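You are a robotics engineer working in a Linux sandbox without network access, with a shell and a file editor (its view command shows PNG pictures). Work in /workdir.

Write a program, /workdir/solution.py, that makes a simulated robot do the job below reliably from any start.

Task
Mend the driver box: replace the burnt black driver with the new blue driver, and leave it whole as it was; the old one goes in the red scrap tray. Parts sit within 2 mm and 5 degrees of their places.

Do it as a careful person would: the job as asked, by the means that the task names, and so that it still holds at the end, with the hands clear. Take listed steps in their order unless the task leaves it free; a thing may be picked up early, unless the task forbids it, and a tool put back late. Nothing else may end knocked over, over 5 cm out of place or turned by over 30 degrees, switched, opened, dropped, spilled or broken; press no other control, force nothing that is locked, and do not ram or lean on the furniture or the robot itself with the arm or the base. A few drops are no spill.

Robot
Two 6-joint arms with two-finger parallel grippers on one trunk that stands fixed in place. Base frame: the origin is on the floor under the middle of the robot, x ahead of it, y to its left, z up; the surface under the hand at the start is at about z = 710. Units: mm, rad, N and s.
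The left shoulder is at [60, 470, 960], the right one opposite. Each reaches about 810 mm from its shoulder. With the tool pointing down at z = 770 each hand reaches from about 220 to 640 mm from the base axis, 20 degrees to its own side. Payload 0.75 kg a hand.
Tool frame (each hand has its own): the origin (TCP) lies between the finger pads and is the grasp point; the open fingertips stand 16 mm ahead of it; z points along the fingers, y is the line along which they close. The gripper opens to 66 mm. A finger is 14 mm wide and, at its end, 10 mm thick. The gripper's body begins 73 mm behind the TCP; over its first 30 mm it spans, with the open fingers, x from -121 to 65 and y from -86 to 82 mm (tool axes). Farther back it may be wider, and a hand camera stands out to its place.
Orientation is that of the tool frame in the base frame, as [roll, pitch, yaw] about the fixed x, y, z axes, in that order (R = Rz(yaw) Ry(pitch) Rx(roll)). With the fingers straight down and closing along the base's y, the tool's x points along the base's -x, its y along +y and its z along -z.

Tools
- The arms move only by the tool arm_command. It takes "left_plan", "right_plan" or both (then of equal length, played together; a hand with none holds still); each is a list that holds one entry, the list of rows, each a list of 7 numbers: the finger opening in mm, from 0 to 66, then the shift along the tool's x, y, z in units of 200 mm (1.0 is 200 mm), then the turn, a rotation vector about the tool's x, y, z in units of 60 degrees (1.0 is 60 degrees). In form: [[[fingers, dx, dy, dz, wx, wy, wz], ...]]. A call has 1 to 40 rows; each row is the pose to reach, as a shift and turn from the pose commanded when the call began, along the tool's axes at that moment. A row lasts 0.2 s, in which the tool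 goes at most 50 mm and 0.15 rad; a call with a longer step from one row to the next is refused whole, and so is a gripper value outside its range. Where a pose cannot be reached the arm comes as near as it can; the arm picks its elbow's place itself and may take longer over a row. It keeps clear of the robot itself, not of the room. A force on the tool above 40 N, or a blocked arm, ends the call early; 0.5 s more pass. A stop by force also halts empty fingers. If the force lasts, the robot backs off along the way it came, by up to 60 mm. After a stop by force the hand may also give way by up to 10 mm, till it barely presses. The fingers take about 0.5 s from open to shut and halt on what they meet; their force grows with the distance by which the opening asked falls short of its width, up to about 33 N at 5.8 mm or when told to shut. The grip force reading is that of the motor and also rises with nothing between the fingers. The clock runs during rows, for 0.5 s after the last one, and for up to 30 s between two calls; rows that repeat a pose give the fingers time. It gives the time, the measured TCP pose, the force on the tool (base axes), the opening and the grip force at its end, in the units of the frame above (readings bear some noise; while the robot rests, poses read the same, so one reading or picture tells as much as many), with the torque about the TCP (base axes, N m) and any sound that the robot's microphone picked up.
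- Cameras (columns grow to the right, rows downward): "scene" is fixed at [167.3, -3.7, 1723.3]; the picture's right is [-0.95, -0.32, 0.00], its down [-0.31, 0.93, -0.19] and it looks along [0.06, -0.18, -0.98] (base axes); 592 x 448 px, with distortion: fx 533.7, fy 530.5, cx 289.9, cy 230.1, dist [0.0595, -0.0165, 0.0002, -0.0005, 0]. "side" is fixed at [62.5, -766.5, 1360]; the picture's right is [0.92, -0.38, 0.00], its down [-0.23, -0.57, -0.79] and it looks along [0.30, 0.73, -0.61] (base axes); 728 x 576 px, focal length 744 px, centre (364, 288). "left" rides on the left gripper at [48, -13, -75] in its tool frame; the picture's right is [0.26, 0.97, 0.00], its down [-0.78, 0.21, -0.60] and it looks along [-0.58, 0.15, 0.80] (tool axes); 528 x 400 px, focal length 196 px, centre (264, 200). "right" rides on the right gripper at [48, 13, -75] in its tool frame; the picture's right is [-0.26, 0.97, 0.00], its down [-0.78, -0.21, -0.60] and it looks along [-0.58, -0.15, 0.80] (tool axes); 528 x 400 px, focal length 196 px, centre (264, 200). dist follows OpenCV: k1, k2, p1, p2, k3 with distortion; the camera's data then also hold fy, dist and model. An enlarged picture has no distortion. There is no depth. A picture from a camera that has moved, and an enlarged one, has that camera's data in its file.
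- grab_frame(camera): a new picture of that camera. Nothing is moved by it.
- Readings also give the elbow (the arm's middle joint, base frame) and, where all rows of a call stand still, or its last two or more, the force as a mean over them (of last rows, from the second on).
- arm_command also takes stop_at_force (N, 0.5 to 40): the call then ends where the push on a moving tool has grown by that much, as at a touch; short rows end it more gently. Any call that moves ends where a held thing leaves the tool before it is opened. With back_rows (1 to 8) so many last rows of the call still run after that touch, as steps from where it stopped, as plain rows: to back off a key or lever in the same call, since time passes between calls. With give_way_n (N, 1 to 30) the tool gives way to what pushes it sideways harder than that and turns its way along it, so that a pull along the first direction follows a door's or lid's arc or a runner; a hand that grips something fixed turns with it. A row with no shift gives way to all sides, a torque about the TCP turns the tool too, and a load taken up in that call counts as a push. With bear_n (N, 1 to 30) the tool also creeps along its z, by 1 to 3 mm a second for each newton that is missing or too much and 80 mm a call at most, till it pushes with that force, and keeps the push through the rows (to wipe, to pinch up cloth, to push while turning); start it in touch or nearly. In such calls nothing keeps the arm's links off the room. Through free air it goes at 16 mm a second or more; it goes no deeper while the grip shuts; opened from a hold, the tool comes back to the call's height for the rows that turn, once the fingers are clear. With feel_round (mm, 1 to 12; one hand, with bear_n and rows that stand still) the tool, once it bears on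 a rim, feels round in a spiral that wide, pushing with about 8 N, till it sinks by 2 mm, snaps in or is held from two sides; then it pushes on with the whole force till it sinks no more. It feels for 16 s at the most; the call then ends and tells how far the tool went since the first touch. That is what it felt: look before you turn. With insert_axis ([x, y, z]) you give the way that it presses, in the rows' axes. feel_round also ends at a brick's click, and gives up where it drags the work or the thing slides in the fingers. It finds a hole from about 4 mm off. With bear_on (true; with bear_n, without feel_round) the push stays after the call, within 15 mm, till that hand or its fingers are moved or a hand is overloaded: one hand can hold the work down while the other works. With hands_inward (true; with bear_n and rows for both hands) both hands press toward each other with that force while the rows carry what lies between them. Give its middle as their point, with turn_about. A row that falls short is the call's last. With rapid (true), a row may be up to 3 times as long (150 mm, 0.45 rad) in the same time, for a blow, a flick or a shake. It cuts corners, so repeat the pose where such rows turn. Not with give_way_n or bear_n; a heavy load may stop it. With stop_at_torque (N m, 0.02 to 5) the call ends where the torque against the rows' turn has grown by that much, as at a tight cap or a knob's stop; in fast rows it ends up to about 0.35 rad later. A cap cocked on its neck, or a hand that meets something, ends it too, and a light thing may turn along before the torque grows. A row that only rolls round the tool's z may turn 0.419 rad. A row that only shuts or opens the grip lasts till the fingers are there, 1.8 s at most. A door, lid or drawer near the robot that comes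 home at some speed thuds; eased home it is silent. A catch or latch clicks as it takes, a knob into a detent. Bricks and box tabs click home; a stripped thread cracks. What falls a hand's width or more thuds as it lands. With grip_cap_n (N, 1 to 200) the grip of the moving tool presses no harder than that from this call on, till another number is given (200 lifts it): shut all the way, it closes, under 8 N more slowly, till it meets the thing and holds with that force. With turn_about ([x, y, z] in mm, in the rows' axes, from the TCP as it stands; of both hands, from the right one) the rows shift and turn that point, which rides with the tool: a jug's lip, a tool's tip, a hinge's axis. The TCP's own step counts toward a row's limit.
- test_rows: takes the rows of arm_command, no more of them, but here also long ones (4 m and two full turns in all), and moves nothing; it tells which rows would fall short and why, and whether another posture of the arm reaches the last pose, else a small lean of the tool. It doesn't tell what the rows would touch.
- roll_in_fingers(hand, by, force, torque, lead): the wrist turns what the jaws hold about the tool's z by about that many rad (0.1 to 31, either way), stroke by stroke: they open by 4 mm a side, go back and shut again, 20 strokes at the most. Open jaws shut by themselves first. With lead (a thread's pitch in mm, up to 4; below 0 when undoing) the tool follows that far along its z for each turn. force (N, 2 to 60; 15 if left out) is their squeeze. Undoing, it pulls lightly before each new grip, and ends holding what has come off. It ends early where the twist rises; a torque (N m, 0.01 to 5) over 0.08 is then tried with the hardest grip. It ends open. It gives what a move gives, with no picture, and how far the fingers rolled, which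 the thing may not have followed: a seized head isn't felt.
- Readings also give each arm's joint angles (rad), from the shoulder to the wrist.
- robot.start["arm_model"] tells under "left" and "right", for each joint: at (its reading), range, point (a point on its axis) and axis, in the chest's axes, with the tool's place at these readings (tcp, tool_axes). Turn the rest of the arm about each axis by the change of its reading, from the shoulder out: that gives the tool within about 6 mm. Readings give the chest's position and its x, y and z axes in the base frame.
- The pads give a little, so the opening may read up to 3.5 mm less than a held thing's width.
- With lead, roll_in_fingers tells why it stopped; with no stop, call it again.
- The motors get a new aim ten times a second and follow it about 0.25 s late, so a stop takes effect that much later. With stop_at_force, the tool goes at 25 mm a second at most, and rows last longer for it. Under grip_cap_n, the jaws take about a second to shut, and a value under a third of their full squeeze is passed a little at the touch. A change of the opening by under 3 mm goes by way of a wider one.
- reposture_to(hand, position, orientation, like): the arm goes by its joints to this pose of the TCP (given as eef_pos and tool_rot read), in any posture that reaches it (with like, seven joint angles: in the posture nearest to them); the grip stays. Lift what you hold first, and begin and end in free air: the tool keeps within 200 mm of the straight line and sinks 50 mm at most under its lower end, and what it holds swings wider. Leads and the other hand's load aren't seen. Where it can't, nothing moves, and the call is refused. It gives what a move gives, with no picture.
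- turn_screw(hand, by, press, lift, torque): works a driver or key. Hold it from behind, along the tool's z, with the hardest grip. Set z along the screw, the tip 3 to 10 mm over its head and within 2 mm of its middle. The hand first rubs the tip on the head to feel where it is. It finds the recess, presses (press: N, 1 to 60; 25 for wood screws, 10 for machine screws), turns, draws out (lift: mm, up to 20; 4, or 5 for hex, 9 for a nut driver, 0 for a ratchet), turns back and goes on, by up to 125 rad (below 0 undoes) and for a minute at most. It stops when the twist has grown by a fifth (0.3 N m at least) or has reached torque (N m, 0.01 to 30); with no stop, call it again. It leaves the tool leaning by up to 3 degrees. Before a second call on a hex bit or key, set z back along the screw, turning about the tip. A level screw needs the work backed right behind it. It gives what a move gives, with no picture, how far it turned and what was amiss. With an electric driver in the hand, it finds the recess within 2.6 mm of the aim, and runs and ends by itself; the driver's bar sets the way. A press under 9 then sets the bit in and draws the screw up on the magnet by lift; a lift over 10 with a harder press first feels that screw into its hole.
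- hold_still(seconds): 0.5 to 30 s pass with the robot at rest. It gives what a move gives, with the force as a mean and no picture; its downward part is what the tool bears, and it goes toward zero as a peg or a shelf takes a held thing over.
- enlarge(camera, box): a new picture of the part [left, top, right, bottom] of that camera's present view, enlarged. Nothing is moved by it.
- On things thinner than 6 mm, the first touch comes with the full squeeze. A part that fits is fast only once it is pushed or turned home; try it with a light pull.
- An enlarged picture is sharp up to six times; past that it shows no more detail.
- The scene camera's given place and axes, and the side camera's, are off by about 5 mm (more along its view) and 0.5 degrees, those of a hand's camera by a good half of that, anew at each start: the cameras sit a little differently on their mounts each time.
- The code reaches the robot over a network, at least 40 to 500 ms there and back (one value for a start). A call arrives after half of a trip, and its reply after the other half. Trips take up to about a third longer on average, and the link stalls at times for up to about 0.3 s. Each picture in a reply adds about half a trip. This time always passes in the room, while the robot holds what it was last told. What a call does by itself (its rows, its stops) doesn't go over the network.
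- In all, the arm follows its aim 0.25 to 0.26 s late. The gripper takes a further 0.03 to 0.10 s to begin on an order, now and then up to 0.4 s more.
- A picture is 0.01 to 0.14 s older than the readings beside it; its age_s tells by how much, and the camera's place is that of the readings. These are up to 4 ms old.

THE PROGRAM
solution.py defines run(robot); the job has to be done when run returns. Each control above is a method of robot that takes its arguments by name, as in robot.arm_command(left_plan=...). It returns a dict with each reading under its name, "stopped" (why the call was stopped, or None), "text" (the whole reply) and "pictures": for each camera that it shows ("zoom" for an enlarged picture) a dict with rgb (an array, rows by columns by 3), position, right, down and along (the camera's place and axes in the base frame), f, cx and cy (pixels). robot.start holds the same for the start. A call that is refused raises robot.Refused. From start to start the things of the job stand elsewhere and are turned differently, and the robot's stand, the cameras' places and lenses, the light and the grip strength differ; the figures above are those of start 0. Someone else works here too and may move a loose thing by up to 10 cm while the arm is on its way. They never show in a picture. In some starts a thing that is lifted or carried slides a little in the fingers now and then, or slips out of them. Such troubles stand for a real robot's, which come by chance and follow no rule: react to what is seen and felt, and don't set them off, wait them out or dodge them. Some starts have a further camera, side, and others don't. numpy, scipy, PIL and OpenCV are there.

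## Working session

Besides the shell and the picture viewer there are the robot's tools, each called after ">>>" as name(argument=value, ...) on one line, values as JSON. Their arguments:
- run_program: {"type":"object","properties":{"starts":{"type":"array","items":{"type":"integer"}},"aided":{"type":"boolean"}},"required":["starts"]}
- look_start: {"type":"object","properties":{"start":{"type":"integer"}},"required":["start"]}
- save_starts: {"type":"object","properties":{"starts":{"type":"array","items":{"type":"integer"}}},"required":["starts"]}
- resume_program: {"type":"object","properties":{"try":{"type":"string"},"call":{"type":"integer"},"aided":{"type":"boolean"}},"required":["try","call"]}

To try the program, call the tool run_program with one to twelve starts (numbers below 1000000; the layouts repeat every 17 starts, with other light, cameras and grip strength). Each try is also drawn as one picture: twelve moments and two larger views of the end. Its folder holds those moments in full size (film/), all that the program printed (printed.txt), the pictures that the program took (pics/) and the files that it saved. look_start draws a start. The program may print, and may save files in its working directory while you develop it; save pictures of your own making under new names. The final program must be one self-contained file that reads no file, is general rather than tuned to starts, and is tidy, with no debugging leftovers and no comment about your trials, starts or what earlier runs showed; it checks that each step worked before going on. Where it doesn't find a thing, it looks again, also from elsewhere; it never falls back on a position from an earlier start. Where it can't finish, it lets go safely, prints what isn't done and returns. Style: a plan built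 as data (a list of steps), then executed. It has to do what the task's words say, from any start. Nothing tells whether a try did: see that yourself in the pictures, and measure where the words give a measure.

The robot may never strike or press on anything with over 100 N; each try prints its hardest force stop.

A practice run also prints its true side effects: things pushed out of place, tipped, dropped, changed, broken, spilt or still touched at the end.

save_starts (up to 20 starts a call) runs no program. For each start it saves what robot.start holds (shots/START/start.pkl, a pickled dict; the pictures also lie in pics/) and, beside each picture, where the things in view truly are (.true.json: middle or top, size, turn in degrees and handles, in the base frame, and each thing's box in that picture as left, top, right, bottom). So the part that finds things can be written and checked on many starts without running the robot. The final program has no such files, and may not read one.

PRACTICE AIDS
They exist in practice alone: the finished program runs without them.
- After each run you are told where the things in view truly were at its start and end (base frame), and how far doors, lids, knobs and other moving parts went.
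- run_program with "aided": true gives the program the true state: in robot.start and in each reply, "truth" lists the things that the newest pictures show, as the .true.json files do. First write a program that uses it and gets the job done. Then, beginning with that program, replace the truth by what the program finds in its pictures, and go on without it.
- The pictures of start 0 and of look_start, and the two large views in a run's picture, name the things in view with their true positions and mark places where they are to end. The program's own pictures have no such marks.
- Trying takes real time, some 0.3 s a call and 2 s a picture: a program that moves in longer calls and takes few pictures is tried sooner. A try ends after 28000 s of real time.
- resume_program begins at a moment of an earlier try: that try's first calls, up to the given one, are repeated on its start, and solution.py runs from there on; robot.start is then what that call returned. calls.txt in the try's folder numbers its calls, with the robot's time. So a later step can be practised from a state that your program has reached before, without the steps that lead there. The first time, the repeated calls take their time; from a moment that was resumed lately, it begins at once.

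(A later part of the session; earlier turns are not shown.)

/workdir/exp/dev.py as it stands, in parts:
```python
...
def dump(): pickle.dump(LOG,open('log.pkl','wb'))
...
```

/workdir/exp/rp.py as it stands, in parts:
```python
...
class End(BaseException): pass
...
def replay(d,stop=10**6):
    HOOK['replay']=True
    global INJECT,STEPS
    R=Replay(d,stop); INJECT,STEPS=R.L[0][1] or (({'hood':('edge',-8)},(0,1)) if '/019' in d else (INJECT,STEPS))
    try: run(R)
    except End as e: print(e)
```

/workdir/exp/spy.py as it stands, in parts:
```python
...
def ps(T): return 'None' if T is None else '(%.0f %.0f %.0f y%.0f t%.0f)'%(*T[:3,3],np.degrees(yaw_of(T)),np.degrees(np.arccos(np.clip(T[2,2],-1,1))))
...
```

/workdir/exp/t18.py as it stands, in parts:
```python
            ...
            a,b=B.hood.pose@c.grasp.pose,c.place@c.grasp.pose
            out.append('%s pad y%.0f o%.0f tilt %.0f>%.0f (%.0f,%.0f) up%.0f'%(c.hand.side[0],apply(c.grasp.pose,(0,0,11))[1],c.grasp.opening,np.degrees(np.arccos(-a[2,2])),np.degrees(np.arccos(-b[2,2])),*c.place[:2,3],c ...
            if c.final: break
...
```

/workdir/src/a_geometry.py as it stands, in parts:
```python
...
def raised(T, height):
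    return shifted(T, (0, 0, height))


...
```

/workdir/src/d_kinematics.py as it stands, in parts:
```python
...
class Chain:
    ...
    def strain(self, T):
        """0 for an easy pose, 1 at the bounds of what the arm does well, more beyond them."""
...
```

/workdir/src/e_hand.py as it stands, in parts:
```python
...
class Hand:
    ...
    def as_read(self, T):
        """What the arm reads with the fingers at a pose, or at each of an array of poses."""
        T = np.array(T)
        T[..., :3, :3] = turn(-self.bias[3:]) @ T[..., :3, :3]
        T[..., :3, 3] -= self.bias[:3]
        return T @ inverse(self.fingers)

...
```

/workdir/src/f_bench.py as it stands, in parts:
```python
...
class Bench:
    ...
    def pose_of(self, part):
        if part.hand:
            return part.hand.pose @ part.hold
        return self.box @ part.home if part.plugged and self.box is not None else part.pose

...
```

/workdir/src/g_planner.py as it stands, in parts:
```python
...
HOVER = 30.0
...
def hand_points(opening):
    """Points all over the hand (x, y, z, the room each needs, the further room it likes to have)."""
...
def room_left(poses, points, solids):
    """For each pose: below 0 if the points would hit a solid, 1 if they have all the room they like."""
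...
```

```bash
cd /workdir && cat src/e_hand.py src/f_bench.py
```

```text
# ---------------------------------------------------------------- one arm with its gripper and camera

OPEN, SHUT = 66.0, 0.0


class Trouble(Exception):
    """Something did not go as meant."""


def backed(T, distance):
    """The fingers' pose moved as nearly upward as it can be without moving along their closing line."""
    up = UP - T[2, 1] * T[:3, 1]
    return shifted(T, distance * up / length(up))


class Hand:
    """Moves the fingers to poses in the room as the hand's own camera sees it.

    The joints are soft and stick, so each rests somewhere in a band about its aim. The middles and widths of the
    bands are learnt from the readings, and the aim runs ahead of each joint by what that joint lags.
    """

    USUAL_FINGERS = pose((3.7, 0.0, -1.5))
    HALF_BANDS = np.array([3.0, 20.0, 5.0, 3.5, 5.5, 3.5]) * 1e-3
    STIFFNESS = np.array([100.0, 150.0, 170.0, 80.0, 80.0, 15.0]) * 1e3

    def __init__(self, robot, side):
        self.robot, self.side = robot, side
        self.chain = Chain(robot.start, side)
        self.take_readings(robot.start)
        self.camera = View(robot.start["pictures"][side]).carried(inverse(self.reading))
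        self.aim = self.reading.copy()
        self.opening = min(OPEN, self.width)
        self.fingers, self.finger_views = self.USUAL_FINGERS, []
        self.bias = np.zeros(6)
        self.play = np.stack([np.zeros(6), self.HALF_BANDS], 1)
        self.doubt = np.array([np.diag([0.02, 0.2 * half]) ** 2 for half in self.HALF_BANDS])
        self.heard = ""

    def take_readings(self, reply):
        own = {key[len(self.side) + 1:]: value for key, value in reply.items() if key.startswith(self.side + "_")}
        self.reading = pose(own["eef_pos"], Rotation.from_euler("xyz", own["tool_rot"]).as_matrix())
        self.width, self.upthrust = own["grip_width"], own["ft_force"][2]

    @property
    def joints(self):
        return self.chain.joints(self.reading)

    @property
    def latched(self):
        """Whether, of the sounds of a catch, that of its taking was heard last."""
        return self.heard.rfind("snap") > self.heard.rfind("pop")

    @property
    def pose(self):
        """Where the fingers are in the room: the reading, put right by what the camera has shown."""
        return self.as_seen(self.reading)

    def as_seen(self, reading):
        return nudged(reading @ self.fingers, self.bias)

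    def as_read(self, T):
        """What the arm reads with the fingers at a pose, or at each of an array of poses."""
        T = np.array(T)
        T[..., :3, :3] = turn(-self.bias[3:]) @ T[..., :3, :3]
        T[..., :3, 3] -= self.bias[:3]
        return T @ inverse(self.fingers)

    def correct(self, change):
        """Take in that the fingers, and all that their camera has just shown, really lie off by a change."""
        self.bias = twist_between(self.reading @ self.fingers, change @ self.pose)

    def picture(self, points=None):
        """A view in the tool's frame; with points, an enlarged one of the part that holds them. The arm creeps on
        a little after a move, so the camera's place also renews the reading."""
        if points is None:
            view = View(self.robot.grab_frame(camera=self.side)["pictures"][self.side])
        else:
            view = View(enlarged(self.robot, self.side, self.camera.carried(self.pose @ inverse(self.fingers)), points))
        self.reading = view.frame @ inverse(self.camera.frame)
        return view.carried(inverse(self.reading))

    def look(self, points=None):
        view = self.picture(points).carried(self.pose @ inverse(self.fingers))
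        view.screens = [(finger_screen(self.width), self.pose)]
        return view

    def find_fingers(self):
        """The camera sits a little differently each time; pictures of the open fingers before several
        backgrounds tell how. Each call adds one."""
        shape, usual = finger_shape(OPEN), self.USUAL_FINGERS
        outline = apply(self.pose @ inverse(self.fingers) @ usual, list(product((-18, 14), (-48, 48), (-12, 26))))
        self.finger_views.append(self.picture(outline))
        shifts = np.array(list(product(np.arange(-10.0, 11.0), repeat=3)))
        contrast = sum(edge_contrast(shape, usual, view, shifts, 1.0) for view in self.finger_views)
        fits = []
        for _ in range(6):
            shift = shifts[contrast.argmax()]
            contrast[np.abs(shifts - shift).max(1) < 2.5] = -np.inf
            fits.append(fit_shape(shape, shifted(usual, shift), self.finger_views, (1.5, 1, 0.6, 0.6),
                                  [3] * 3 + [0.003] * 3))
        fit = max(fits, key=lambda fit: fit.share)
        if fit.share > 0.6:
            self.fingers = fit.pose

    def command(self, control, **arguments):
        try:
            reply = control(**arguments)
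        except self.robot.Refused as refusal:
            raise Trouble(f"the {self.side} arm refuses: {refusal}") from None
        self.take_readings(reply)
        self.heard += str(reply.get("heard", ""))
        return reply

    def send(self, aims, opening):
        """Command a string of aims, cut into such rows and calls as the robot takes."""
        rows = [T for A, B in zip([self.aim] + aims, aims) for T in between(A, B, 48.0, 0.145)]
        self.opening = float(opening)
        for first in range(0, len(rows), 40):
            batch = rows[first:first + 40]
            steps = [inverse(self.aim) @ aim for aim in batch]
            plan = [[self.opening, *(s[:3, 3] / 200).tolist(), *(turn_vector(s) / np.radians(60)).tolist()]
                    for s in steps]
            reply = self.command(self.robot.arm_command, **{self.side + "_plan": [plan]})
            self.aim = batch[-1]
            stopped = reply["stopped"] or "out of reach" in reply["text"] and "cannot reach that far"
            if stopped:
                self.aim = self.reading
                angles = Rotation.from_matrix(self.aim[:3, :3]).as_euler("xyz")
                self.command(self.robot.reposture_to, hand=self.side, position=self.aim[:3, 3].tolist(),
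                             orientation=angles.tolist())
                raise Trouble(f"the {self.side} arm stopped: {stopped}")

    def aim_for(self, reading, heading, force=0.0):
        """The aim that brings the joints, each moving one way (heading), to a reading against a downward force."""
        J = self.chain.forward(self.chain.joints(reading))[1]
        return nudged(reading, J @ (heading * self.play[:, 1] - self.play[:, 0] + J[2] * force / self.STIFFNESS))

    def move(self, *poses, opening=None, pace=40.0, touching=False):
        """Go through poses in straight lines, by pace (mm) a row."""
        last, setout, upthrust = self.reading, self.joints, self.upthrust
        heading, extreme, aims = np.zeros(6), setout, []
        for goal in map(self.as_read, poses):
            for T in between(last, goal, pace, min(0.13, pace / 150)):
                joints = self.chain.joints(T)
                turned = np.abs(joints - extreme) > 1e-3
                heading = np.where(turned, np.sign(joints - extreme), heading)
                extreme = np.where(turned, joints, extreme)
                aims.append(self.aim_for(T, heading))
            last = goal
        self.send(aims + aims[-1:] * (1 if pace < 15 else 3), self.opening if opening is None else opening)
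        if not touching and self.upthrust < max(upthrust, 3) + 4:
            self.learn_play(heading, length(self.joints - setout))

    def push(self, goal, force):
        """Slowly build up a force (N, upward) on what holds the fingers at or short of a pose."""
        reading = self.as_read(goal)
        heading = np.clip((self.chain.joints(raised(reading, np.sign(force))) - self.chain.joints(reading)) / 3e-4, -1, 1)
        aims = between(self.aim, self.aim_for(reading, heading, force), 2.5, 0.02)
        self.send(aims + aims[-1:], self.opening)

    def learn_play(self, heading, travel):
        lag = self.joints - self.chain.joints(self.aim)
        for j in range(6):
            self.doubt[j] += np.diag([0.03 * travel + 3e-4, 0.1 * travel * self.HALF_BANDS[j] + 1e-4]) ** 2
            sense = np.array([1.0, -heading[j]])
            noise = 3e-3 + (0 if heading[j] else self.play[j, 1])
            gain = self.doubt[j] @ sense / (sense @ self.doubt[j] @ sense + noise ** 2)
            self.play[j] += gain * (lag[j] - sense @ self.play[j])
            self.doubt[j] -= np.outer(gain, sense @ self.doubt[j])
        self.play[:, 1] = np.clip(self.play[:, 1], 0.6 * self.HALF_BANDS, 1.6 * self.HALF_BANDS)

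    def descend(self, goal):
        """Come down to a pose, again if the sticking joints leave the fingers off it. A light touch at the
        very end does no harm."""
        lead, free = np.zeros(3), max(self.upthrust, 1.5)
        for misses in range(4):
            if misses:
                self.move(backed(goal, 14), pace=8)
            self.move(shifted(goal, lead), pace=5)
            miss, touching = (self.pose - goal)[:3, 3], self.upthrust > free + 5
            if touching and (miss[2] > 4 or length(miss[:2]) > 3):
                self.move(backed(goal, 40), pace=10, touching=True)
                raise Trouble(f"the {self.side} fingers meet something on their way down")
            if length(miss * (1, 1, 0.6 * (not touching))) < 1.5:
                return
            lead = np.clip(lead - 0.7 * miss * (1, 1, not touching), -3, 3)

    def ease(self):
        """Stop pushing: aim each joint at the middle of its band, where it gives way to both sides alike."""
        self.move(self.pose, pace=10, touching=True)

    def grip(self, opening):
        self.send([self.aim] * 4, opening)


def enlarged(robot, camera, view, points):
    """A sharper picture of the part of a camera's view that holds the points."""
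    pixels = np.clip(view.project(points)[0], 0, view.size)
    share = np.clip((np.ptp(pixels, axis=0) / view.size).max(), 1 / 6, 0.95)
    half = np.floor(share * view.size / 2)
    middle = np.round(np.clip((pixels.min(0) + pixels.max(0)) / 2, half, view.size - half))
    return robot.enlarge(camera=camera, box=[int(v) for v in np.r_[middle - half, middle + half]])["pictures"]["zoom"]


# ---------------------------------------------------------------- what is known of the bench

Grasp = namedtuple("Grasp", "pose width opening cost firm")
HALF_TURN = flat_pose(0, 0, 0, np.pi)


def grasp_pose(pad, heading, tilt):
    """The fingers' pose that has the place 5 mm behind their tips at the point pad."""
    return pose(pad, pointing_down(heading, tilt)) @ pose((0, 0, -11))


def driver_grasps():
    """By the heat sink from above, or by the board's edges from all round. Those across the fins are firm enough
    to plug."""
    grasps = []
    for quarter, degrees in product(range(4), range(-180, 180, 5)):
        heading, tilt, lengthwise = quarter * np.pi / 2, np.radians(degrees), quarter % 2
        if abs(degrees) <= 60:
            T = grasp_pose((SINK_MIDDLE, 0, 14.5 + 5 * np.cos(tilt) + 5 * abs(np.sin(tilt))), heading, tilt)
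            width, opening = (13.8, 28.0) if lengthwise else (12.9, 24.0)
            firm = not lengthwise and abs(degrees) <= 35
            grasps.append(Grasp(T, width, opening, (degrees / 35) ** 2 + 0.3 * lengthwise, firm))
        if abs(degrees) >= 50 and degrees % 10 == 0:
            T = grasp_pose((0, 0, 9.5 + 1.5 * np.cos(tilt)), heading, tilt)
            grasps.append(Grasp(T, 18.0 + 6 * lengthwise, 36.0, 1.8, False))
    return grasps


def hood_grasps():
    """Across the hood, from any of its four long sides. Those in the middle of its top are firm enough to plug."""
    grasps = []
    for side, heading, along, degrees in product(range(4), (np.pi / 2, -np.pi / 2), (0, -60, 60), range(-60, 61, 5)):
        width, height = (35.0, 48.0) if side % 2 else (48.0, 35.0)
        for depth, play in (7.0 if side % 2 else 12.0, 18.0), (7.0, 8.0):
            T = inverse(HOOD_ROLLS[3 * side]) @ grasp_pose((0, along, height - depth), heading, np.radians(degrees))
            firm = not side and not along and abs(degrees) <= 25 and depth > 10
            clear = room_left([T], hand_points(width + play), [(pose(HOOD.middle), HOOD.corners[-1] - HOOD.middle)])
            if (firm or degrees % 15 == 0) and clear[0] >= 0:
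                grasps.append(Grasp(T, width, width + play, (degrees / 35) ** 2 + abs(along) / 40 + 15 / play, firm))
    return grasps


class Part:
    """A thing that gets carried. It is plugged into the box, lies loose at a pose, is held, or is lost.

    rests: the ways in which it can lie, stops: those in which it may be left to change the grip (upright first),
    leans: poses from which it falls upright. hover and touch: the heights over its home at which it clears all
    and at which it meets its seat, leeway: how far off it may be then.
    """

    def __init__(self, name, shape, colours, grasps, rests, stops, leans, hover, touch, leeway):
        self.name, self.shape, self.colours, self.grasps = name, shape, colours, grasps
        self.rests, self.stops, self.leans = rests, stops, leans
        self.hover, self.touch, self.leeway = hover, touch, leeway
        self.home = None
        self.plugged = self.doubted = self.confirmed = False
        self.pose = self.last_pose = None
        self.hand = self.grasp = self.hold = None

    @property
    def missing(self):
        return not self.plugged and not self.hand and (self.pose is None or self.doubted)

    def distrust(self, grasp):
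        """Make a grasp that has failed, and those like it, less likely to be chosen again."""
        self.grasps = [other._replace(cost=other.cost + 1.5 * (length(turn_vector(inverse(grasp.pose) @ other.pose)) < 0.3))
                       for other in self.grasps]


def solid(T, x0, x1, y0, y1, z0, z1):
    low, high = np.array([x0, y0, z0], float), np.array([x1, y1, z1], float)
    return T @ pose((low + high) / 2), (high - low) / 2


def over(shape, T, point):
    return bool(np.all(np.abs(apply(inverse(T), point)[:2]) < shape.corners[-1, :2]))


class Bench:
    def __init__(self):
        self.box = self.scrap_tray = self.spares_tray = self.leaflet = None
        self.slots = ("unknown",) * 4
        self.table = np.zeros((0, 2))
        driver = driver_grasps(), DRIVER_RESTS, DRIVER_STOPS, DRIVER_LEANS, 40.0, 6.4, (1.3, 0.8, 0.05, 0.05, 0.05)
        hood = hood_grasps(), HOOD_RESTS, HOOD_STOPS, [], 45.0, 8.2, (1.3, 1.3, 0.025, 0.04, 0.015)
        self.hood = Part("hood", HOOD, (BUSY,), *hood)
        self.burnt = Part("burnt driver", BURNT_DRIVER, (DARK, YELLOW), *driver)
        self.spare = Part("new driver", NEW_DRIVER, (BLUE, RED, YELLOW), *driver)
        self.parts = (self.hood, self.burnt, self.spare)
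        self.hood.home, self.hood.plugged = np.eye(4), True

    def turn_box_round(self):
        """Take in that the box stands the other way round than was thought."""
        self.box, self.hood.home = self.box @ HALF_TURN, HALF_TURN @ self.hood.home

    def pose_of(self, part):
        if part.hand:
            return part.hand.pose @ part.hold
        return self.box @ part.home if part.plugged and self.box is not None else part.pose

    def trays(self):
        trays = (SCRAP_TRAY, self.scrap_tray), (SPARES_TRAY, self.spares_tray)
        return [(shape, T) for shape, T in trays if T is not None]

    def support(self, point):
        """The height of the surface under a point."""
        if over(CLOSED_BOX, self.box, point):
            return BOARD_Z
        return TABLE_Z + TRAY_FLOOR * any(over(shape, T, point) for shape, T in self.trays())

    def settled(self, part, T):
        """The pose in which a part rests on what is under it that is nearest to a given one."""
        rest = max(part.rests, key=lambda rest: rest[2, :3] @ T[2, :3])
        return on_level(T @ inverse(rest), self.support(apply(T, part.shape.middle))) @ rest

    def known_parts(self, without):
        return [(p, self.pose_of(p)) for p in self.parts if p is not without and self.pose_of(p) is not None]

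    def held(self):
        return [(part.shape, self.pose_of(part)) for part in self.parts if part.hand]

    def bodies(self, without=None):
        """Shapes with their poses, for telling what hides what in a picture. The box comes first."""
        bodies = [(box_shape(self.slots), self.box)] + [(p.shape, T) for p, T in self.known_parts(without)]
        bodies += self.trays() + [(PLATFORM, np.eye(4)), (LEAFLET, self.leaflet)]
        return [(shape, T) for shape, T in bodies if T is not None]

    def solids(self, without=None):
        """Blocks (pose, half sizes) that a hand has to keep clear of. The table comes first."""
        solids = [solid(np.eye(4), -500, 1500, -999, 999, 0, TABLE_Z), solid(np.eye(4), -500, 185, -999, 999, 0, 835)]
        if self.box is None:
            return solids
        solids += [solid(self.box, -56, 56, -101, 101, -42, 0), solid(self.box, -21, 44, -81, 81, 0, 11.5)]
        solids += [solid(self.box, -12, 12, y - 9, y + 9, 0, 28) for y, driver in zip(SLOTS, self.slots) if driver]
        for part, T in self.known_parts(without):
            if not part.hand:
                solids.append((T @ pose(part.shape.middle), np.ptp(part.shape.corners, axis=0) / 2 + 2))
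        for shape, T in self.trays():
            solids += [solid(T, *np.add(block[:6], (-3, 3, -3, 3, -9, 0.5))) for block in shape.blocks]
        if self.leaflet is not None:
            solids.append(solid(self.leaflet @ pose(rotation=turn((0, LEAFLET_LEAN, 0))), -10, 200, -222, 222, 0, 310))
        return solids
```

```bash
cd /workdir && cat exp/rp.py exp/t12.py mk.sh brief.sh show.sh exp/spy.py; ls runs/022_start115
```

```text
# replay: exec this, set HOOK[...] then replay('runs/x')
import glob,sys
for f in sorted(glob.glob('/workdir/src/[a-z]_*.py'))+['/workdir/exp/spy.py']: exec(open(f).read())
_s=open('/workdir/exp/pm.py').read(); exec(_s[_s.index('def draw'):])
class End(BaseException): pass
class Replay:
    class Refused(Exception): pass
    def __init__(s,d,stop): s.L=pickle.load(open(d+'/log.pkl','rb')); s.start=s.L[0][2]; s.i=0; s.stop=stop
    def __getattr__(s,k):
        def g(**kw):
            s.i+=1
            if s.i>=min(len(s.L),s.stop+1): raise End('end')
            n,a,o=s.L[s.i]
            if n!=k or a.get('camera')!=kw.get('camera') or set(a)!=set(kw): raise End('diverged at %d: %s vs %s'%(s.i,n,k))
            if isinstance(o,str): raise s.Refused(o)
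            return o
        return g
def replay(d,stop=10**6):
    HOOK['replay']=True
    global INJECT,STEPS
    R=Replay(d,stop); INJECT,STEPS=R.L[0][1] or (({'hood':('edge',-8)},(0,1)) if '/019' in d else (INJECT,STEPS))
    try: run(R)
    except End as e: print(e)
exec(open('exp/ld.py').read())
import json
def tru(s):
    T={}
    for f in glob.glob(f'shots/{s}/pics/*.true.json')+glob.glob(f'shots/{s+17}/pics/*.true.json')+glob.glob(f'shots/{s+34}/pics/*.true.json'):
        for t in json.load(open(f))['things']:
            if 'centre' in t and not(t['name']=='blue driver' and t['centre'][2]>750): T[t['name']]=t
    return T
class R: pass
def world(s):
    t=tru(s); r=R(); r.start=pickle.load(open(f'shots/{s}/start.pkl','rb')); H=[Hand(r,k) for k in ('left','right')]; B=Bench()
    P=lambda n,z:flat_pose(*t[n]['centre'][:2],z,np.radians(t[n]['yaw']+90))
    B.box=P('stepper driver box',752); B.scrap_tray=P('red scrap tray',710); B.spares_tray=P('green spares tray',710)
    B.leaflet=P('leaflet',710)@pose((-96,0,0)) if 'leaflet' in t else (flat_pose(610,-30,710,-.15) if s%17==6 else flat_pose(t['blue driver']['centre'][0]+50,0,710))
    B.spare.pose=P('blue driver',t['blue driver']['foot_top_z'][0])
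    if s%17==6: B.spare.pose=flat_pose(548,242,710,np.radians(92))@DRIVER_STOPS[1]
    bx,by=B.box[:2,3]; B.table=np.array([(x,y) for x in np.arange(220,620,35.) for y in np.arange(-455,456,35.) if x>bx-165 and abs(y-by+40)<365])
    return B,H,t
def desc(c): 
    T=c.place@c.grasp.pose; g=c.grasp.pose
    return '%s head %4.0f tilt %3.0f firm %d -> %s yaw %4.0f up %.1f final %d'%(c.hand.side[0],np.degrees(np.arctan2(g[1,1],g[0,1]))-90,np.degrees(np.arctan2(g[2,0],-g[2,2])),c.grasp.firm,np.round(c.place[:2,3]),np.degrees(yaw_of(c.place)),c.place[2,2],c.final)
if __name__=='__main__':
  import sys
  for s in [int(a) for a in sys.argv[1:]] or range(17):
    B,H,t=world(s); t0=time.time(); print('start',s,'leaflet' in t)
    def do(p,goals,costs=0,plug=False):
        for i in range(4):
            try: c=plan_carry(B,H,p,goals,costs,plug)
            except Trouble as e: print('   ',e); return
            print('   ',p.name[:5],desc(c),'| dip margins %.2f %.2f'%tuple(c.hand.chain.most_dip-c.hand.chain.joints(c.hand.as_read(T@c.grasp.pose))[1] for T in (B.pose_of(p),c.place)),'w%.0f tilts %.0f %.0f'%(c.grasp.width,*[np.degrees(np.arcsin((T@c.grasp.pose)[2,0])) for T in (B.pose_of(p),c.place)]),'strain %.2f %.2f'%tuple(c.hand.chain.strain(c.hand.as_read(T@c.grasp.pose)) for T in (B.pose_of(p),c.place))); p.plugged=False; p.pose=B.settled(p,c.place)
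            if c.final: return
    g=free_places(B,B.hood,B.hood.stops[:1],60); d=np.array([length(T[:2,3]-B.spare.pose[:2,3]) for T in g]); 
    do(B.hood,g,np.maximum(0,190-d)/40+np.array([length(T[:2,3]-B.box[:2,3])/300+max(0,170-abs(T[1,3]))/100 for T in g]))
    B.slots=('good',None,'good','good'); B.burnt.home=B.spare.home=pose((0,-19,3)); B.burnt.plugged=True
    do(B.burnt,[B.scrap_tray@flat_pose(x,y,4,a) for x in (-12,0,12) for y in (-15,0,15) for a in np.radians(range(0,360,30))])
    do(B.spare,[B.box@B.spare.home],0,True); B.spare.plugged=True
    do(B.hood,[B.box,B.box@flat_pose(0,0,0,np.pi)],0,True); print('    %.1fs'%(time.time()-t0))
#!/bin/bash
# usage: mk.sh ['dev settings']  -> dev build (Spy + prints);  mk.sh clean -> final build
cd /workdir
if [ "$1" = clean ]; then cat src/[a-z]_*.py > solution.py; else cat src/[a-z]_*.py exp/spy.py > solution.py; echo "$1" >> solution.py; fi
python -m py_compile solution.py && (python -m pyflakes solution.py 2>/dev/null | head); wc -l solution.py
#!/bin/bash
# brief.sh run [from to]: decisions and troubles only
awk -v a=${2:-0} -v b=${3:-9999} '{n=$1+0; if($1 ~ /^[0-9]+$/) last=n; if(last>=a && last<=b) print}' $(ls runs/$1/trace.txt runs/$1/printed.txt 2>/dev/null | sort -r | head -1) | grep "carry\|loose\|trouble\|done\|INJECT\|heard\|calls\|lost\|left the\|drag${4:+\|$4}" | sed 's/^ *//' | cut -c1-150
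#!/bin/bash
# show.sh run from to [pattern to exclude]
awk -v a=$2 -v b=$3 '{n=$1+0; if($1 ~ /^[0-9]+$/) last=n; if(last>=a && last<=b) print}' $(ls runs/$1/trace.txt runs/$1/printed.txt 2>/dev/null | sort -r | head -1) | grep -v "pattern \(SP\|SC\|LE\)\|bias\|${4:-zzzz}" | sed "s/', '[^]]*\]/..]/" | cut -c1-190


# ---- dev instrumentation
import pickle,time
np.set_printoptions(precision=2,suppress=True,linewidth=200)
LOG=[]; HOOK={}; TRACE=[]
import builtins
def print(*a,**k):
    s=' '.join(map(str,a)); TRACE.append(s)
    if HOOK.get('replay') or not HOOK.get('live') or s[:4] in('trou','not ','call'): builtins.print(*a,**k)
class Spy:
    def __init__(s,r): s.r=r; s.start=r.start; s.Refused=r.Refused; s.n=0; s.t=0; s.inject=None; s.fake=False; s.truth=r.start.get('truth'); LOG.append(('start',(INJECT,STEPS),dict(r.start)))
    def __getattr__(s,k):
        f=getattr(s.r,k)
        def g(**kw):
            s.n+=1
            if k=='arm_command' and s.inject is not None:
                rows=list(kw.values())[0][0]; i=int(s.inject*(len(rows)-4)); print('   INJECT at row',i,'of',len(rows)); s.inject=None
                for r in rows[i:i+3]: r[0]=66.0
                rows[i+3:]=[[0.0]+rows[i+2][1:]]*3; s.fake=True
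            try: o=f(**kw)
            except s.Refused as e: LOG.append((k,kw,str(e))); raise
            if s.fake: o=dict(o,stopped='lost it (injected)'); s.fake=False
            LOG.append((k,kw,dict(o))); s.t=o.get('time_s',s.t)
            if 'truth' in o: s.truth=o['truth']
            h=[l for l in o['text'].splitlines() if l.startswith('heard')]
            if h or o['stopped']: print('   [%d] %s %s'%(s.n,h,o['stopped']))
            return o
        return g
def tw(t): return '[%.1f %.1f %.1f | %.1f %.1f %.1f]'%(*t[:3],*np.degrees(t[3:]))
def ps(T): return 'None' if T is None else '(%.0f %.0f %.0f y%.0f t%.0f)'%(*T[:3,3],np.degrees(yaw_of(T)),np.degrees(np.arccos(np.clip(T[2,2],-1,1))))
def instrument(robot):
    G=globals()
    def say(*a): print('  %3d %5.1f'%(robot.n,robot.t),*a)
    def wrap(name,after,owner=None):
        f=getattr(owner,name) if owner else G[name]
        def g(*a,**k):
            o=f(*a,**k); after(o,*a,**k)
            if name in HOOK: HOOK[name](robot.n,o,*a,**k)
            return o
        setattr(owner,name,g) if owner else G.__setitem__(name,g)
    def tr(n): return [(t['centre'],t['yaw']+90,t['tilt']) for t in (robot.truth or []) if t['name']==n and 'centre' in t and not(n=='blue driver' and t['centre'][2]>760 and t['centre'][2]<770)]
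    wrap('fit_box',lambda o,b,v,T,*a,**k: say('box fit %.2f %d'%(o.share,o.count),tw(twist_between(T,o.pose))))
    wrap('fit_shape',lambda o,sh,T,v,r,*a,**k: r==(3,2,1,.6) and sh is NEW_DRIVER and say('seated fit %.2f %d'%(o.share,o.count),tw(twist_between(T,o.pose))))
    wrap('push',lambda o,h,G,f: say('push',f,'miss',tw(twist_between(G,h.pose)),'w %.1f Fz %.1f'%(h.width,h.upthrust)),Hand)
    wrap('fit_slotted',lambda o,sh,T,v,r,l,*a,**k: sh is HOOD and l[3]<.1 and say('hood fit %.2f %d'%(o.share,o.count),tw(twist_between(T,o.pose))))
    wrap('find_pattern',lambda o,w,*a,**k: say('pattern',[n for n in G if G[n] is w][0],[('%.2f'%s,ps(T)) for s,T in o]))
    wrap('rate_fits',lambda o,*a,**k: say('driver fits',['%.2f+%.2f n%d %s'%(q-f.share,f.share,f.count,ps(f.pose)) for q,f in o]))
    wrap('find_loose',lambda o,b,p,c,r: say('loose',p.name,getattr(c,'side',None) or c.name,o,ps(p.pose),tr({'h':'white slotted hood','b':'burnt black driver','n':'blue driver'}[p.name[0]])))
    wrap('see_hold',lambda o,b,p,v: say('hold',o,tw(twist_between(np.eye(4),p.grasp.pose@p.hold))))
    wrap('plan_carry',lambda c,b,h,p,*a: say('carry',p.name,c.hand.side,'grasp',ps(c.grasp.pose),'firm',c.grasp.firm,'to',ps(c.place),c.final))
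    wrap('offset',lambda o,j,p: say('offset',tw(o)),Job)
    wrap('find_fingers',lambda o,h: say('fingers',h.side,h.fingers[:3,3]),Hand)
    wrap('correct',lambda o,h,c: say('bias',h.side,tw(h.bias)),Hand)
    wrap('move',lambda o,h,*P,**k: say('move',h.side[0],len(P),ps(P[-1]),'miss',tw(twist_between(P[-1],h.pose)),'w %.1f Fz %.1f'%(h.width,h.upthrust)),Hand)
    wrap('see_slots',lambda o,b,h: say('slots',b.slots))
    wrap('bare_table',lambda o,b,v: say('table spots',len(o)))
    wrap('hood_at',lambda o,b,v,T,r,w: say('hood_at',ps(T),['%.2f n%d %s'%(f.share,f.count,ps(f.pose)) for f in o]))
    rng=np.random.default_rng(int(abs(sum(robot.start['left_eef_pos']))*1000)); count={}; go=Job.go
    def go2(j,hand,goal,opening=None):
        p=j.load(hand)
        if p and p.name in INJECT:
            key=(p.name,STEP[0]); count[key]=count.get(key,0)+1
            if count[key]==1 and INJECT[p.name][0]=='edge':
                way=plan_way(j.bench,hand,goal,p,opening); dense=[T for A,B in zip([hand.pose]+way,way) for T in between(A,B,3,.05)]
                inn=[np.all(np.abs(apply(inverse(j.bench.box)@T@p.hold,p.shape.middle)[:2])<np.add((55,100),INJECT[p.name][1])) for T in dense]
                k=[i for i in range(len(inn)-1) if inn[i]!=inn[i+1]]
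                if k:
                    print('   INJECT at edge'); hand.move(*dense[:k[0]:8],dense[k[0]]); hand.send([hand.aim]*3,OPEN); hand.send([hand.aim]*3,SHUT); j.load(hand)
            elif count[key]==1 and not HOOK.get('replay'): robot.inject=rng.uniform(*INJECT[p.name])
        return go(j,hand,goal,opening)
    Job.go=go2
    def mark(f,w):
        def g(j): STEP[0]=w; return f(j)
        return g
    PLAN[:]=[(w,mark(f,w)) for k,(w,f) in enumerate(PLAN) if k in STEPS]
STEP=[None]; INJECT={}; STEPS=range(7)
_run=run
def run(robot):
    HOOK['live']=1; robot=Spy(robot); instrument(robot); t0=time.time()
    try: _run(robot)
    finally:
        print('calls',robot.n,'pics',sum(k in('enlarge','grab_frame') for k,_,_ in LOG),'robot time',robot.t,'real %.0f cpu %.0f'%(time.time()-t0,time.process_time()))
        if not HOOK.get('replay'): pickle.dump(LOG,open('log.pkl','wb')); open('trace.txt','w').write('\n'.join(TRACE)+'\n')
calls.txt
film
film.png
log.pkl
pics
printed.txt
solution.py
trace.txt
```

```bash
cd /workdir && cat src/h_looking.py
```

```text
# ---------------------------------------------------------------- finding the things

ALL_ROUND = np.radians(np.arange(-180, 180, 6))
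WHOLE_BENCH = (460, 0), (290, 430)
LOOSE, CLOSE, LEVEL = (12, 12, 12, 0.06, 0.06, 0.06), (5, 5, 2, 0.012, 0.012, 0.03), (12, 12, 2, 0.01, 0.01, 0.08)


class FixedCamera:
    def __init__(self, robot, name):
        self.robot, self.name = robot, name
        self.view = View(robot.start["pictures"][name])

    def look(self, points=None):
        if points is not None:
            return View(enlarged(self.robot, self.name, self.view, points))
        view = View(self.robot.grab_frame(camera=self.name)["pictures"][self.name])
        view.earlier = self.view.rgb
        return view


def around(point, radius):
    return point + radius * np.vstack([np.eye(3), -np.eye(3)])


def level_by(hand, seen, true):
    """Set a hand's height and lean right by a thing whose own are known. Gives the thing's pose."""
    change = true @ inverse(seen)
    slide = (hand.pose - change @ hand.pose)[:3, 3] * (1, 1, 0)
    hand.correct(shifted(change, slide))
    return shifted(true, slide)


def likeliest(rated, count):
    """The best few of some pairs (rating, thing), without their ratings."""
    return [thing for _, thing in sorted(rated, key=lambda entry: -entry[0])[:count]]


def merit(fit):
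    """The edge points that agree with the picture, less those that don't."""
    return fit.count * (2 - 1 / max(fit.share, 0.1))


def fit_slotted(shape, T, views, reaches, leeway, others=(), pivot=None):
    """fit_shape for the hood, whose slots are easily taken for their neighbours: it is also tried by its outline
    alone, and then slid along slot by slot."""

    def fit(start, rounds, fitted=shape):
        return fit_shape(fitted, start, views, rounds, leeway, others, T, pivot)

    def slid(slots):
        """The best fit slid along the hood: its worth, less the more the farther it leaves the first pose."""
        there = fit_shape(shape, best.pose @ pose((0, 10 * slots, 0)), views, (1.5,), [1e-5] * 6, others)
        return merit(there) - 1.5 * ((inverse(T) @ there.pose)[1, 3] / leeway[1]) ** 2 - abs(slots), slots, there

    best = max(fit(T, reaches), fit(fit(T, reaches[:-1], OUTLINES[shape]).pose, reaches[-2:]), key=merit)
    for _ in range(3):
        _, slots, there = max(map(slid, range(-3, 4)), key=lambda entry: entry[0])
        if not slots or merit(there) < 50:
            break
        best = fit(there.pose, reaches[-3:])
    return best


def fit_box(bench, view, T, reaches, leeway, pivot=None):
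    closed = bench.hood.plugged
    others = bench.bodies(bench.hood if closed else None)[1:]
    fitting, shape = (fit_slotted, CLOSED_BOX) if closed else (fit_shape, box_shape(bench.slots))
    return fitting(shape, T, [view], reaches, leeway, others, pivot=pivot)


def find_box(bench, view, middle, reach, pivot=None):
    """Search a region for the box; None if it isn't there. Once its inside has been seen, it is taken to have
    turned little. A hand's view comes with the pivot about which that hand may lean otherwise than it reads."""
    either_way = "unknown" in bench.slots
    yaws = ALL_ROUND if either_way else yaw_of(bench.box) + ALL_ROUND[np.abs(ALL_ROUND) < 1.2]
    roughs = [T for _, T in find_pattern(BOX_PATTERN, view, BOARD_Z, middle, reach, yaws, bench.held(), 3, 6.0)]
    roughs += [] if bench.box is None else [bench.box]
    roughs += [T @ HALF_TURN for T in roughs if either_way]
    leeway, last = (LEVEL, ()) if pivot is None else (LOOSE, (1,))
    best = max((fit_box(bench, view, T, (16, 12, 8, 5, 3, 2) + last, leeway, pivot) for T in roughs), key=merit)
    if best.share < 0.6 or best.count < 30:
        return None
    if bench.box is not None and best.pose[:3, 0] @ bench.box[:3, 0] < 0:
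        bench.turn_box_round()
    return best


def see_box(bench, hand, view, reaches=(8, 5, 3, 2, 1, 0.6)):
    """Find the box from a hand, and set right whichever of the two is off. Gives the view as corrected.

    A hand that holds the hood sees too little of the box to search for it.
    """
    fingers, blinkered = hand.pose, bench.hood.hand is hand
    fit = fit_box(bench, view, bench.box, reaches, CLOSE if blinkered else LOOSE, fingers[:3, 3])
    if blinkered:
        fit = fit if fit.share > 0.55 and fit.count > 15 else None
    elif fit.share < 0.7 or fit.count < 60:
        fit = find_box(bench, hand.look(), bench.box[:2, 3], (140, 140), fingers[:3, 3])
    if fit is None:
        raise Trouble("the box is not where it was")
    change = bench.box @ inverse(fit.pose)
    off = twist_between(fingers, change @ fingers)
    shift, yaw = (15, 0.07) if hand.bias.any() else (45, 0.18)
    if length(off[:2]) < shift and abs(off[5]) < yaw:
        hand.correct(change)
    else:
        bench.box = level_by(hand, fit.pose, on_level(fit.pose, BOARD_Z))
    return view.carried(hand.pose @ inverse(fingers))


def find_flat(bench, wanted, views, middle, reach, yaws=ALL_ROUND[:30]):
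    """Where on the table a pattern is, by the view that shows it best; None if it is nowhere in the region."""
    found = [find_pattern(wanted, view, TABLE_Z, middle, reach, yaws, bench.bodies())[0] for view in views]
    score, T = max(found, key=lambda entry: entry[0])
    return T if score > 0.35 else None


def bare_table(bench, view):
    """Spots near the box at which the view shows the plain table, which is what most of its surroundings show."""
    steps = np.arange(-350, 351, 35.0)
    spots = np.array([bench.box[:2, 3] + step for step in product(steps, steps)])
    spots = spots[spots[:, 0] > 215]
    angles = np.radians(range(0, 360, 45))
    ring_points = np.vstack([(0, 0), 30 * np.stack([np.cos(angles), np.sin(angles)], 1)])
    pixels = view.project(np.dstack([spots[:, None] + ring_points, np.full((len(spots), 9), TABLE_Z)]))[0]
    colours = np.log(view.sample(pixels, 1.0) + 10)
    shown = view.inside(pixels).all(1)
    near = shown & (np.linalg.norm(spots - bench.box[:2, 3], axis=1) < 230)
    bright = colours[near].reshape(-1, 3)
    excess = colours - np.median(bright[bright.mean(1) > np.median(bright.mean(1))], axis=0)
    light = excess.mean(-1)
    alike = (light > -0.5) & (np.abs(excess - light[..., None]).max(-1) < 0.075)
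    return spots[shown & alike.all(1)]


def driver_spots(bench, part, view):
    """Points at which a view may show a loose driver, on the table or on the box, with how sure each is."""
    return [(sure, point) for z in (TABLE_Z, BOARD_Z)
            for sure, point in small_spots(view, part.colours[0], z + 14, bench.bodies(part))
            if abs(bench.support(point) - z) < 10 and 150 < point[0] < 760 and abs(point[1]) < 520]


def rate_fits(bench, part, view, point, guesses, leeway, slides):
    """Fits of a driver that begin at the likeliest guesses, each with its quality (up to 2)."""
    others = bench.bodies(part)
    likeness = Likeness(view, point, 22, part.colours, others)
    rated = likeliest((likeness.rate(part.shape, T, slide) for T in guesses for slide in slides), 4 + len(guesses) // 100)
    fits = [fit_shape(part.shape, T, [view], (3, 2, 1.2, 0.8, 0.5), leeway, others) for T in rated]
    return [(likeness.rate(part.shape, fit.pose)[0] + fit.share, fit) for fit in fits]


def fit_driver(bench, part, view, point, guesses, leeway, slides=(None,)):
    quality, best = max(rate_fits(bench, part, view, point, guesses, leeway, slides), key=lambda entry: entry[0])
    return best.pose if quality > 1.1 and best.count > 15 else None


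def driver_at(bench, part, view, point):
    """The pose of a driver that lies flat or leans on something at a point of a close view; None if there is none."""
    z = bench.support(point)
    flat = [flat_pose(*point[:2], z, yaw) @ rest for yaw in np.radians(range(0, 360, 15)) for rest in part.rests]
    found = fit_driver(bench, part, view, point, flat, (6, 6, 2, 0.015, 0.015, 0.2), [UP])
    if found is None:
        raised_point = view.on_plane(view.project(point)[0], (z + 17) * UP, UP)
        leaning = [pose(raised_point, R) @ pose(-part.shape.middle) for R in Rotation.random(900, 0).as_matrix()]
        found = fit_driver(bench, part, view, point, leaning, (6, 6, 5, 0.2, 0.2, 0.2), [UP])
    return found


def find_driver(bench, part, camera, near, reach):
    """Look closely where a driver was last seen, then at each likely spot within reach of there."""

    def nearest_spots(view, point, within, count):
        return likeliest(((sure - length(spot - point) / reach, spot) for sure, spot in driver_spots(bench, part, view)
                          if length((spot - point)[:2]) < within), count)

    if part.pose is not None:
        view = camera.look(around(near, 42))
        slides = None, UP, near - view.eye
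        found = fit_driver(bench, part, view, near, [part.pose], (6, 6, 5, 0.04, 0.04, 0.12), slides)
        if found is not None:
            return found
    for point in nearest_spots(camera.look(), near, reach, 5):
        view = camera.look(around(point, 42))
        for spot in nearest_spots(view, point, 30, 2):
            found = driver_at(bench, part, view, spot)
            if found is not None:
                return found


def hood_at(bench, view, rough, rolls, reach):
    """Fits of the hood, in whichever of some ways it has rolled, to what a view shows within reach of a level pose."""
    steps = np.arange(-reach, reach + 1, 2)
    others, shifts = bench.bodies(bench.hood), np.array(list(product(steps, steps, [0])))

    def best_shift(T):
        contrast = edge_contrast(HOOD, T, view, shifts, 2.0, others)
        return contrast.max(), shifted(T, shifts[contrast.argmax()])

    rated = [max((best_shift(rough @ flat_pose(0, 0, 0, yaw) @ roll) for yaw in np.linspace(-0.16, 0.16, 9)),
                 key=lambda entry: entry[0]) for roll in rolls]
    return [fit_slotted(HOOD, T, [view], (8, 5, 3, 2, 1), (12, 12, 12, 0.15, 0.15, 0.1), others)
            for T in likeliest(rated, 5)]


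def find_hood(bench, hood, camera, near, reach):
    """The pose of the loose hood; of its two likenesses the one nearer to the last."""
    view, others, last = camera.look(), bench.bodies(hood), hood.last_pose

    def close_view(point):
        return view if isinstance(camera, Hand) else camera.look(around(point, 135))

    best = fit_slotted(HOOD, last, [close_view(near)], (12, 8, 5, 3, 2, 1), LOOSE, others)
    if best.share < 0.7 or best.count < 50:
        outlines = find_pattern(HOOD_PATTERN, view, TABLE_Z, near[:2], (reach, reach), ALL_ROUND[:30], others, 4)
        below = flat_pose(*near[:2], bench.support(near), np.arctan2(-last[0, 1], last[1, 1]))
        guesses = [(below, [inverse(below) @ last], 50)] + [(T, HOOD_ROLLS, 18) for score, T in outlines if score > 0.2]
        guesses += [(T, HOOD_ROLLS, 24) for T in (below, bench.box) if length(near[:2] - T[:2, 3]) < reach]
        for rough, rolls, within in guesses:
            fits = hood_at(bench, close_view(rough[:3, 3] + 40 * UP), rough, rolls, within)
            best = max([best] + [fit for fit in fits if fit.share > 0.68 and fit.count > 80], key=merit)
            if best.share > 0.8 and merit(best) > 150:
                break
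    if best.share < (0.6 if hood.pose is not None else 0.68) or best.count < 40:
        return None
    return best.pose if np.diag(best.pose.T @ last)[:2] @ (0.3, 1) > 0 else best.pose @ HALF_TURN


def find_loose(bench, part, camera, reach):
    """Look for a loose part within reach of where it last was, and note its pose. Tells whether it is there."""
    near = apply(part.last_pose, part.shape.middle)
    seen = (find_hood if part is bench.hood else find_driver)(bench, part, camera, near, reach)
    if seen is None:
        return False
    if not isinstance(camera, Hand):
        sunk = max(bench.support(corner) - corner[2] for corner in apply(seen, part.shape.corners))
        sight = camera.view.eye - seen[:3, 3]
        seen = shifted(seen, np.clip(sunk, 0, 30) * sight / sight[2])
    resting_pose = bench.settled(part, seen)
    height = 10 if over(CLOSED_BOX, bench.box, seen[:3, 3]) else 22
    if resting_pose[2, :3] @ seen[2, :3] > np.cos(0.11) and abs(resting_pose[2, 3] - seen[2, 3]) < height:
        seen = level_by(camera, seen, resting_pose) if isinstance(camera, Hand) else resting_pose
    part.pose = part.last_pose = seen
    part.doubted = False
    return True


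def see_hold(bench, part, view):
    """Measure how a part sits in the fingers, between which it may have slid and swung. Tells whether it could."""
    fingers = part.hand.pose
    T, others = fingers @ part.hold, bench.bodies(part)
    if part is bench.hood:
        leeway = (3, 3, 4, 0.05, 0.05, 0.03)
        fits = [fit_slotted(HOOD, T, [view], (4, 2, 1, 0.6), leeway, others)]
        if fits[0].share < 0.75:
            fits += [fit_slotted(HOOD, fingers @ pose((0, 0, sunk), turn((0, swung, 0))) @ part.hold, [view],
                                 (8, 5, 3, 2, 1, 0.6), leeway, others) for sunk in (0, 6) for swung in (-0.15, 0, 0.15)]
        best = max(fits, key=merit)
        seen = best.pose if best.share > 0.55 and best.count > 60 else None
    else:
        point, leeway = apply(T, part.shape.middle), (2, 2, 2, 0.05, 0.05, 0.05)
        seen = fit_driver(bench, part, view, point, [T], leeway)
        if seen is None:
            slips = product((-4, -2, 0, 2, 4), (-3, 0, 3, 6, 9), np.radians(range(-36, 37, 9)))
            guesses = [fingers @ pose((x, 0, z + 11), turn((0, swung, 0))) @ pose((0, 0, -11)) @ part.hold
                       for x, z, swung in slips]
            seen = fit_driver(bench, part, view, point, guesses, leeway)
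    if seen is not None:
        part.hold = inverse(fingers) @ seen
    return seen is not None


def see_slots(bench, hand):
    """Tell which way round the open box stands, by its yellow marks, and which driver is the burnt one."""
    view = see_box(bench, hand, hand.look())
    full = box_shape(("good",) * 4)
    likeness = Likeness(view, bench.box[:3, 3], 80, (YELLOW,))
    if likeness.rate(full, bench.box @ HALF_TURN)[0] > likeness.rate(full, bench.box)[0]:
        bench.turn_box_round()
        view = see_box(bench, hand, view)
    seats = [pose((0, y, SEAT_Z)) for y in SLOTS]
    blue = [Likeness(view, apply(bench.box @ seat, NEW_DRIVER.middle), 16, (BLUE,)).rate(NEW_DRIVER, bench.box @ seat)[0]
            for seat in seats]
    least, *others = np.argsort(blue)
    if blue[least] > 0.4 * blue[others[0]] or blue[others[0]] < 0.2:
        raise Trouble("it is not clear which driver is the burnt one")
    bench.slots = tuple(None if k == least else "good" for k in range(4))
    bench.burnt.home = bench.spare.home = seats[least]
    bench.burnt.plugged = True
```

```bash
cd /workdir && cat > exp/t32.py <<'EOF'
exec(open('exp/rp.py').read())
_pc=plan_carry
import builtins
def plan_carry(bench,hands,part,*a):
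    try: return _pc(bench,hands,part,*a)
    except Trouble:
        pickle.dump((None,),open('/tmp/x.pkl','wb'))
        global SAVE; SAVE=(bench,hands,part,a); raise End('stop')
_print=print
def print(*a,**k): pass
replay('runs/022_start115')
print=builtins.print
bench,hands,part,a=SAVE
solids=bench.solids(part); start=bench.pose_of(part); print(ps(start), ps(bench.leaflet), ps(bench.box))
for hand in hands:
  for k,g in enumerate(part.grasps):
    T=start@g.pose
    if T[2,2]>-.45: continue
    r=hand.as_read(T); st=max(hand.chain.strain(r),hand.chain.strain(raised(r,HOVER)))
    if st<1.3:
        rooms=[room_left([T],hand_points(g.opening),[s])[0] for s in solids]
        print(hand.side,k,'w',g.width,'tilt %.0f'%np.degrees(np.arcsin(T[2,0])),'strain %.2f'%st,{i:round(float(x),2) for i,x in enumerate(rooms) if x<1})
for i,(T,h) in enumerate(solids): print(i,ps(T),h)
EOF
python exp/t32.py 2>&1 | tail -70
```

```text
(554 29 710 y167 t0) (690 -195 710 y6 t0) (454 -105 752 y-0 t0)
left 12 w 12.9 tilt 60 strain 1.16 {0: -1.69, 2: -1.14, 3: -0.01, 6: 0.4, 14: 0.71, 15: 0.27, 16: 0.11, 18: 0.37}
left 13 w 18.0 tilt 60 strain 1.18 {0: -2.27, 2: -1.57, 3: 0.24, 6: 0.38, 14: 0.77, 15: 0.21, 16: -0.47, 17: 0.72, 18: -0.21}
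left 14 w 12.9 tilt 55 strain 0.87 {0: -0.95, 2: -0.63, 3: -0.12, 6: 0.06, 14: 0.72, 15: 0.74, 16: -0.29, 18: -0.29}
left 15 w 12.9 tilt 50 strain 0.65 {0: -0.25, 2: -0.13, 3: -0.61, 6: 0.03, 14: 0.61, 15: 0.97, 16: -0.6, 18: -0.5}
left 16 w 18.0 tilt 50 strain 0.79 {0: -0.86, 2: -0.83, 3: -0.33, 6: 0.1, 14: 0.67, 15: 0.78, 16: -0.48, 18: -0.48}
left 17 w 12.9 tilt 45 strain 0.66 {0: 0.45, 2: 0.2, 3: -0.38, 6: -0.0, 14: 0.56, 16: -0.06, 18: 0.21}
left 18 w 12.9 tilt 40 strain 0.72 {2: 0.17, 3: 0.09, 6: -0.05, 14: 0.88, 16: 0.64, 18: 0.92}
left 19 w 12.9 tilt 35 strain 0.85 {2: 0.33, 3: 0.53, 6: -0.1}
left 20 w 12.9 tilt 30 strain 1.06 {2: 0.39, 3: 0.95, 6: -0.1}
left 136 w 12.9 tilt -30 strain 1.06 {2: 0.46, 6: 0.28}
left 137 w 12.9 tilt -35 strain 0.83 {2: 0.36, 3: 0.97, 6: -0.08}
left 138 w 12.9 tilt -40 strain 0.69 {2: 0.13, 3: 0.58, 6: -0.18}
left 139 w 12.9 tilt -45 strain 0.62 {2: 0.16, 3: 0.17, 6: -0.12}
left 140 w 12.9 tilt -50 strain 0.60 {2: 0.2, 3: -0.27, 6: -0.08}
left 141 w 18.0 tilt -50 strain 0.74 {0: 0.98, 2: -0.33, 3: -0.49, 6: -0.09, 15: 0.43, 16: 0.43, 18: 0.73}
left 142 w 12.9 tilt -55 strain 0.89 {2: -0.0, 3: -0.73, 6: -0.04, 15: 0.5, 16: 0.5, 18: 0.79}
left 143 w 12.9 tilt -60 strain 1.19 {0: 0.47, 2: -0.48, 3: -0.32, 6: -0.01, 15: -0.07, 16: -0.07, 18: 0.21}
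left 144 w 18.0 tilt -60 strain 1.20 {0: -0.16, 2: -1.18, 3: -0.31, 6: 0.14, 15: -0.49, 16: -0.48, 18: -0.41}
right 64 w 13.8 tilt 60 strain 1.19 {0: -1.69, 2: -1.5, 3: -0.34, 4: 0.5, 5: 0.2, 6: -0.23}
right 66 w 13.8 tilt 55 strain 1.13 {0: -0.95, 2: -1.46, 3: -0.5, 5: 0.31, 6: -0.34}
right 67 w 13.8 tilt 50 strain 1.12 {0: -0.25, 2: -0.99, 3: -0.61, 5: 0.47, 6: -0.5}
right 68 w 24.0 tilt 50 strain 1.26 {0: -0.86, 2: -1.71, 3: -0.58, 5: 0.46, 6: -0.48}
right 69 w 13.8 tilt 45 strain 1.16 {0: 0.45, 2: -1.24, 3: -0.38, 5: 0.66, 6: -0.39}
right 70 w 13.8 tilt 40 strain 1.29 {2: -1.03, 3: 0.08, 5: 0.9, 6: 0.06}
right 191 w 13.8 tilt -45 strain 1.16 {2: -0.66, 3: 0.17, 6: 0.05}
right 192 w 13.8 tilt -50 strain 1.09 {2: -0.82, 3: -0.27, 5: 0.6, 6: -0.39}
right 193 w 24.0 tilt -50 strain 1.23 {0: 0.98, 2: -1.57, 3: -0.49, 5: 0.61, 6: -0.8}
right 194 w 13.8 tilt -55 strain 1.08 {2: -1.28, 3: -0.73, 5: 0.49, 6: -0.69}
right 195 w 13.8 tilt -60 strain 1.12 {0: 0.47, 2: -1.48, 3: -0.46, 4: 0.5, 5: 0.44, 6: -0.54}
right 196 w 24.0 tilt -60 strain 1.27 {0: -0.16, 2: -1.65, 3: -0.4, 4: 0.3, 5: 0.5, 6: -0.31}
0 (500 0 355 y0 t0) [1000.  999.  355.]
1 (-158 0 418 y0 t0) [342.5 999.  417.5]
2 (454 -105 731 y-0 t0) [ 56. 101.  21.]
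3 (466 -105 758 y-0 t0) [32.5  81.    5.75]
4 (454 -162 766 y-0 t0) [12.  9. 14.]
5 (454 -86 766 y-0 t0) [12.  9. 14.]
6 (454 -48 766 y-0 t0) [12.  9. 14.]
7 (318 -174 728 y-0 t0) [26.   87.   19.52]
8 (413 -299 726 y-1 t0) [13.95 11.   14.38]
9 (357 -300 718 y-6 t0) [ 4.5  56.5  17.25]
10 (453 -310 718 y-6 t0) [ 4.5  56.5  17.25]
11 (399 -358 718 y-6 t0) [51.5   4.5  17.25]
12 (411 -252 718 y-6 t0) [51.5   4.5  17.25]
13 (405 -305 708 y-6 t0) [51.5  56.5   6.75]
14 (367 89 710 y-6 t0) [ 4.5  46.5   9.25]
15 (443 81 710 y-6 t0) [ 4.5  46.5   9.25]
16 (400 42 710 y-6 t0) [41.5   4.5   9.25]
17 (410 128 710 y-6 t0) [41.5   4.5   9.25]
18 (405 85 708 y-6 t0) [41.5  46.5   6.75]
19 (844 -179 805 y6 t27) [105. 222. 155.]
```

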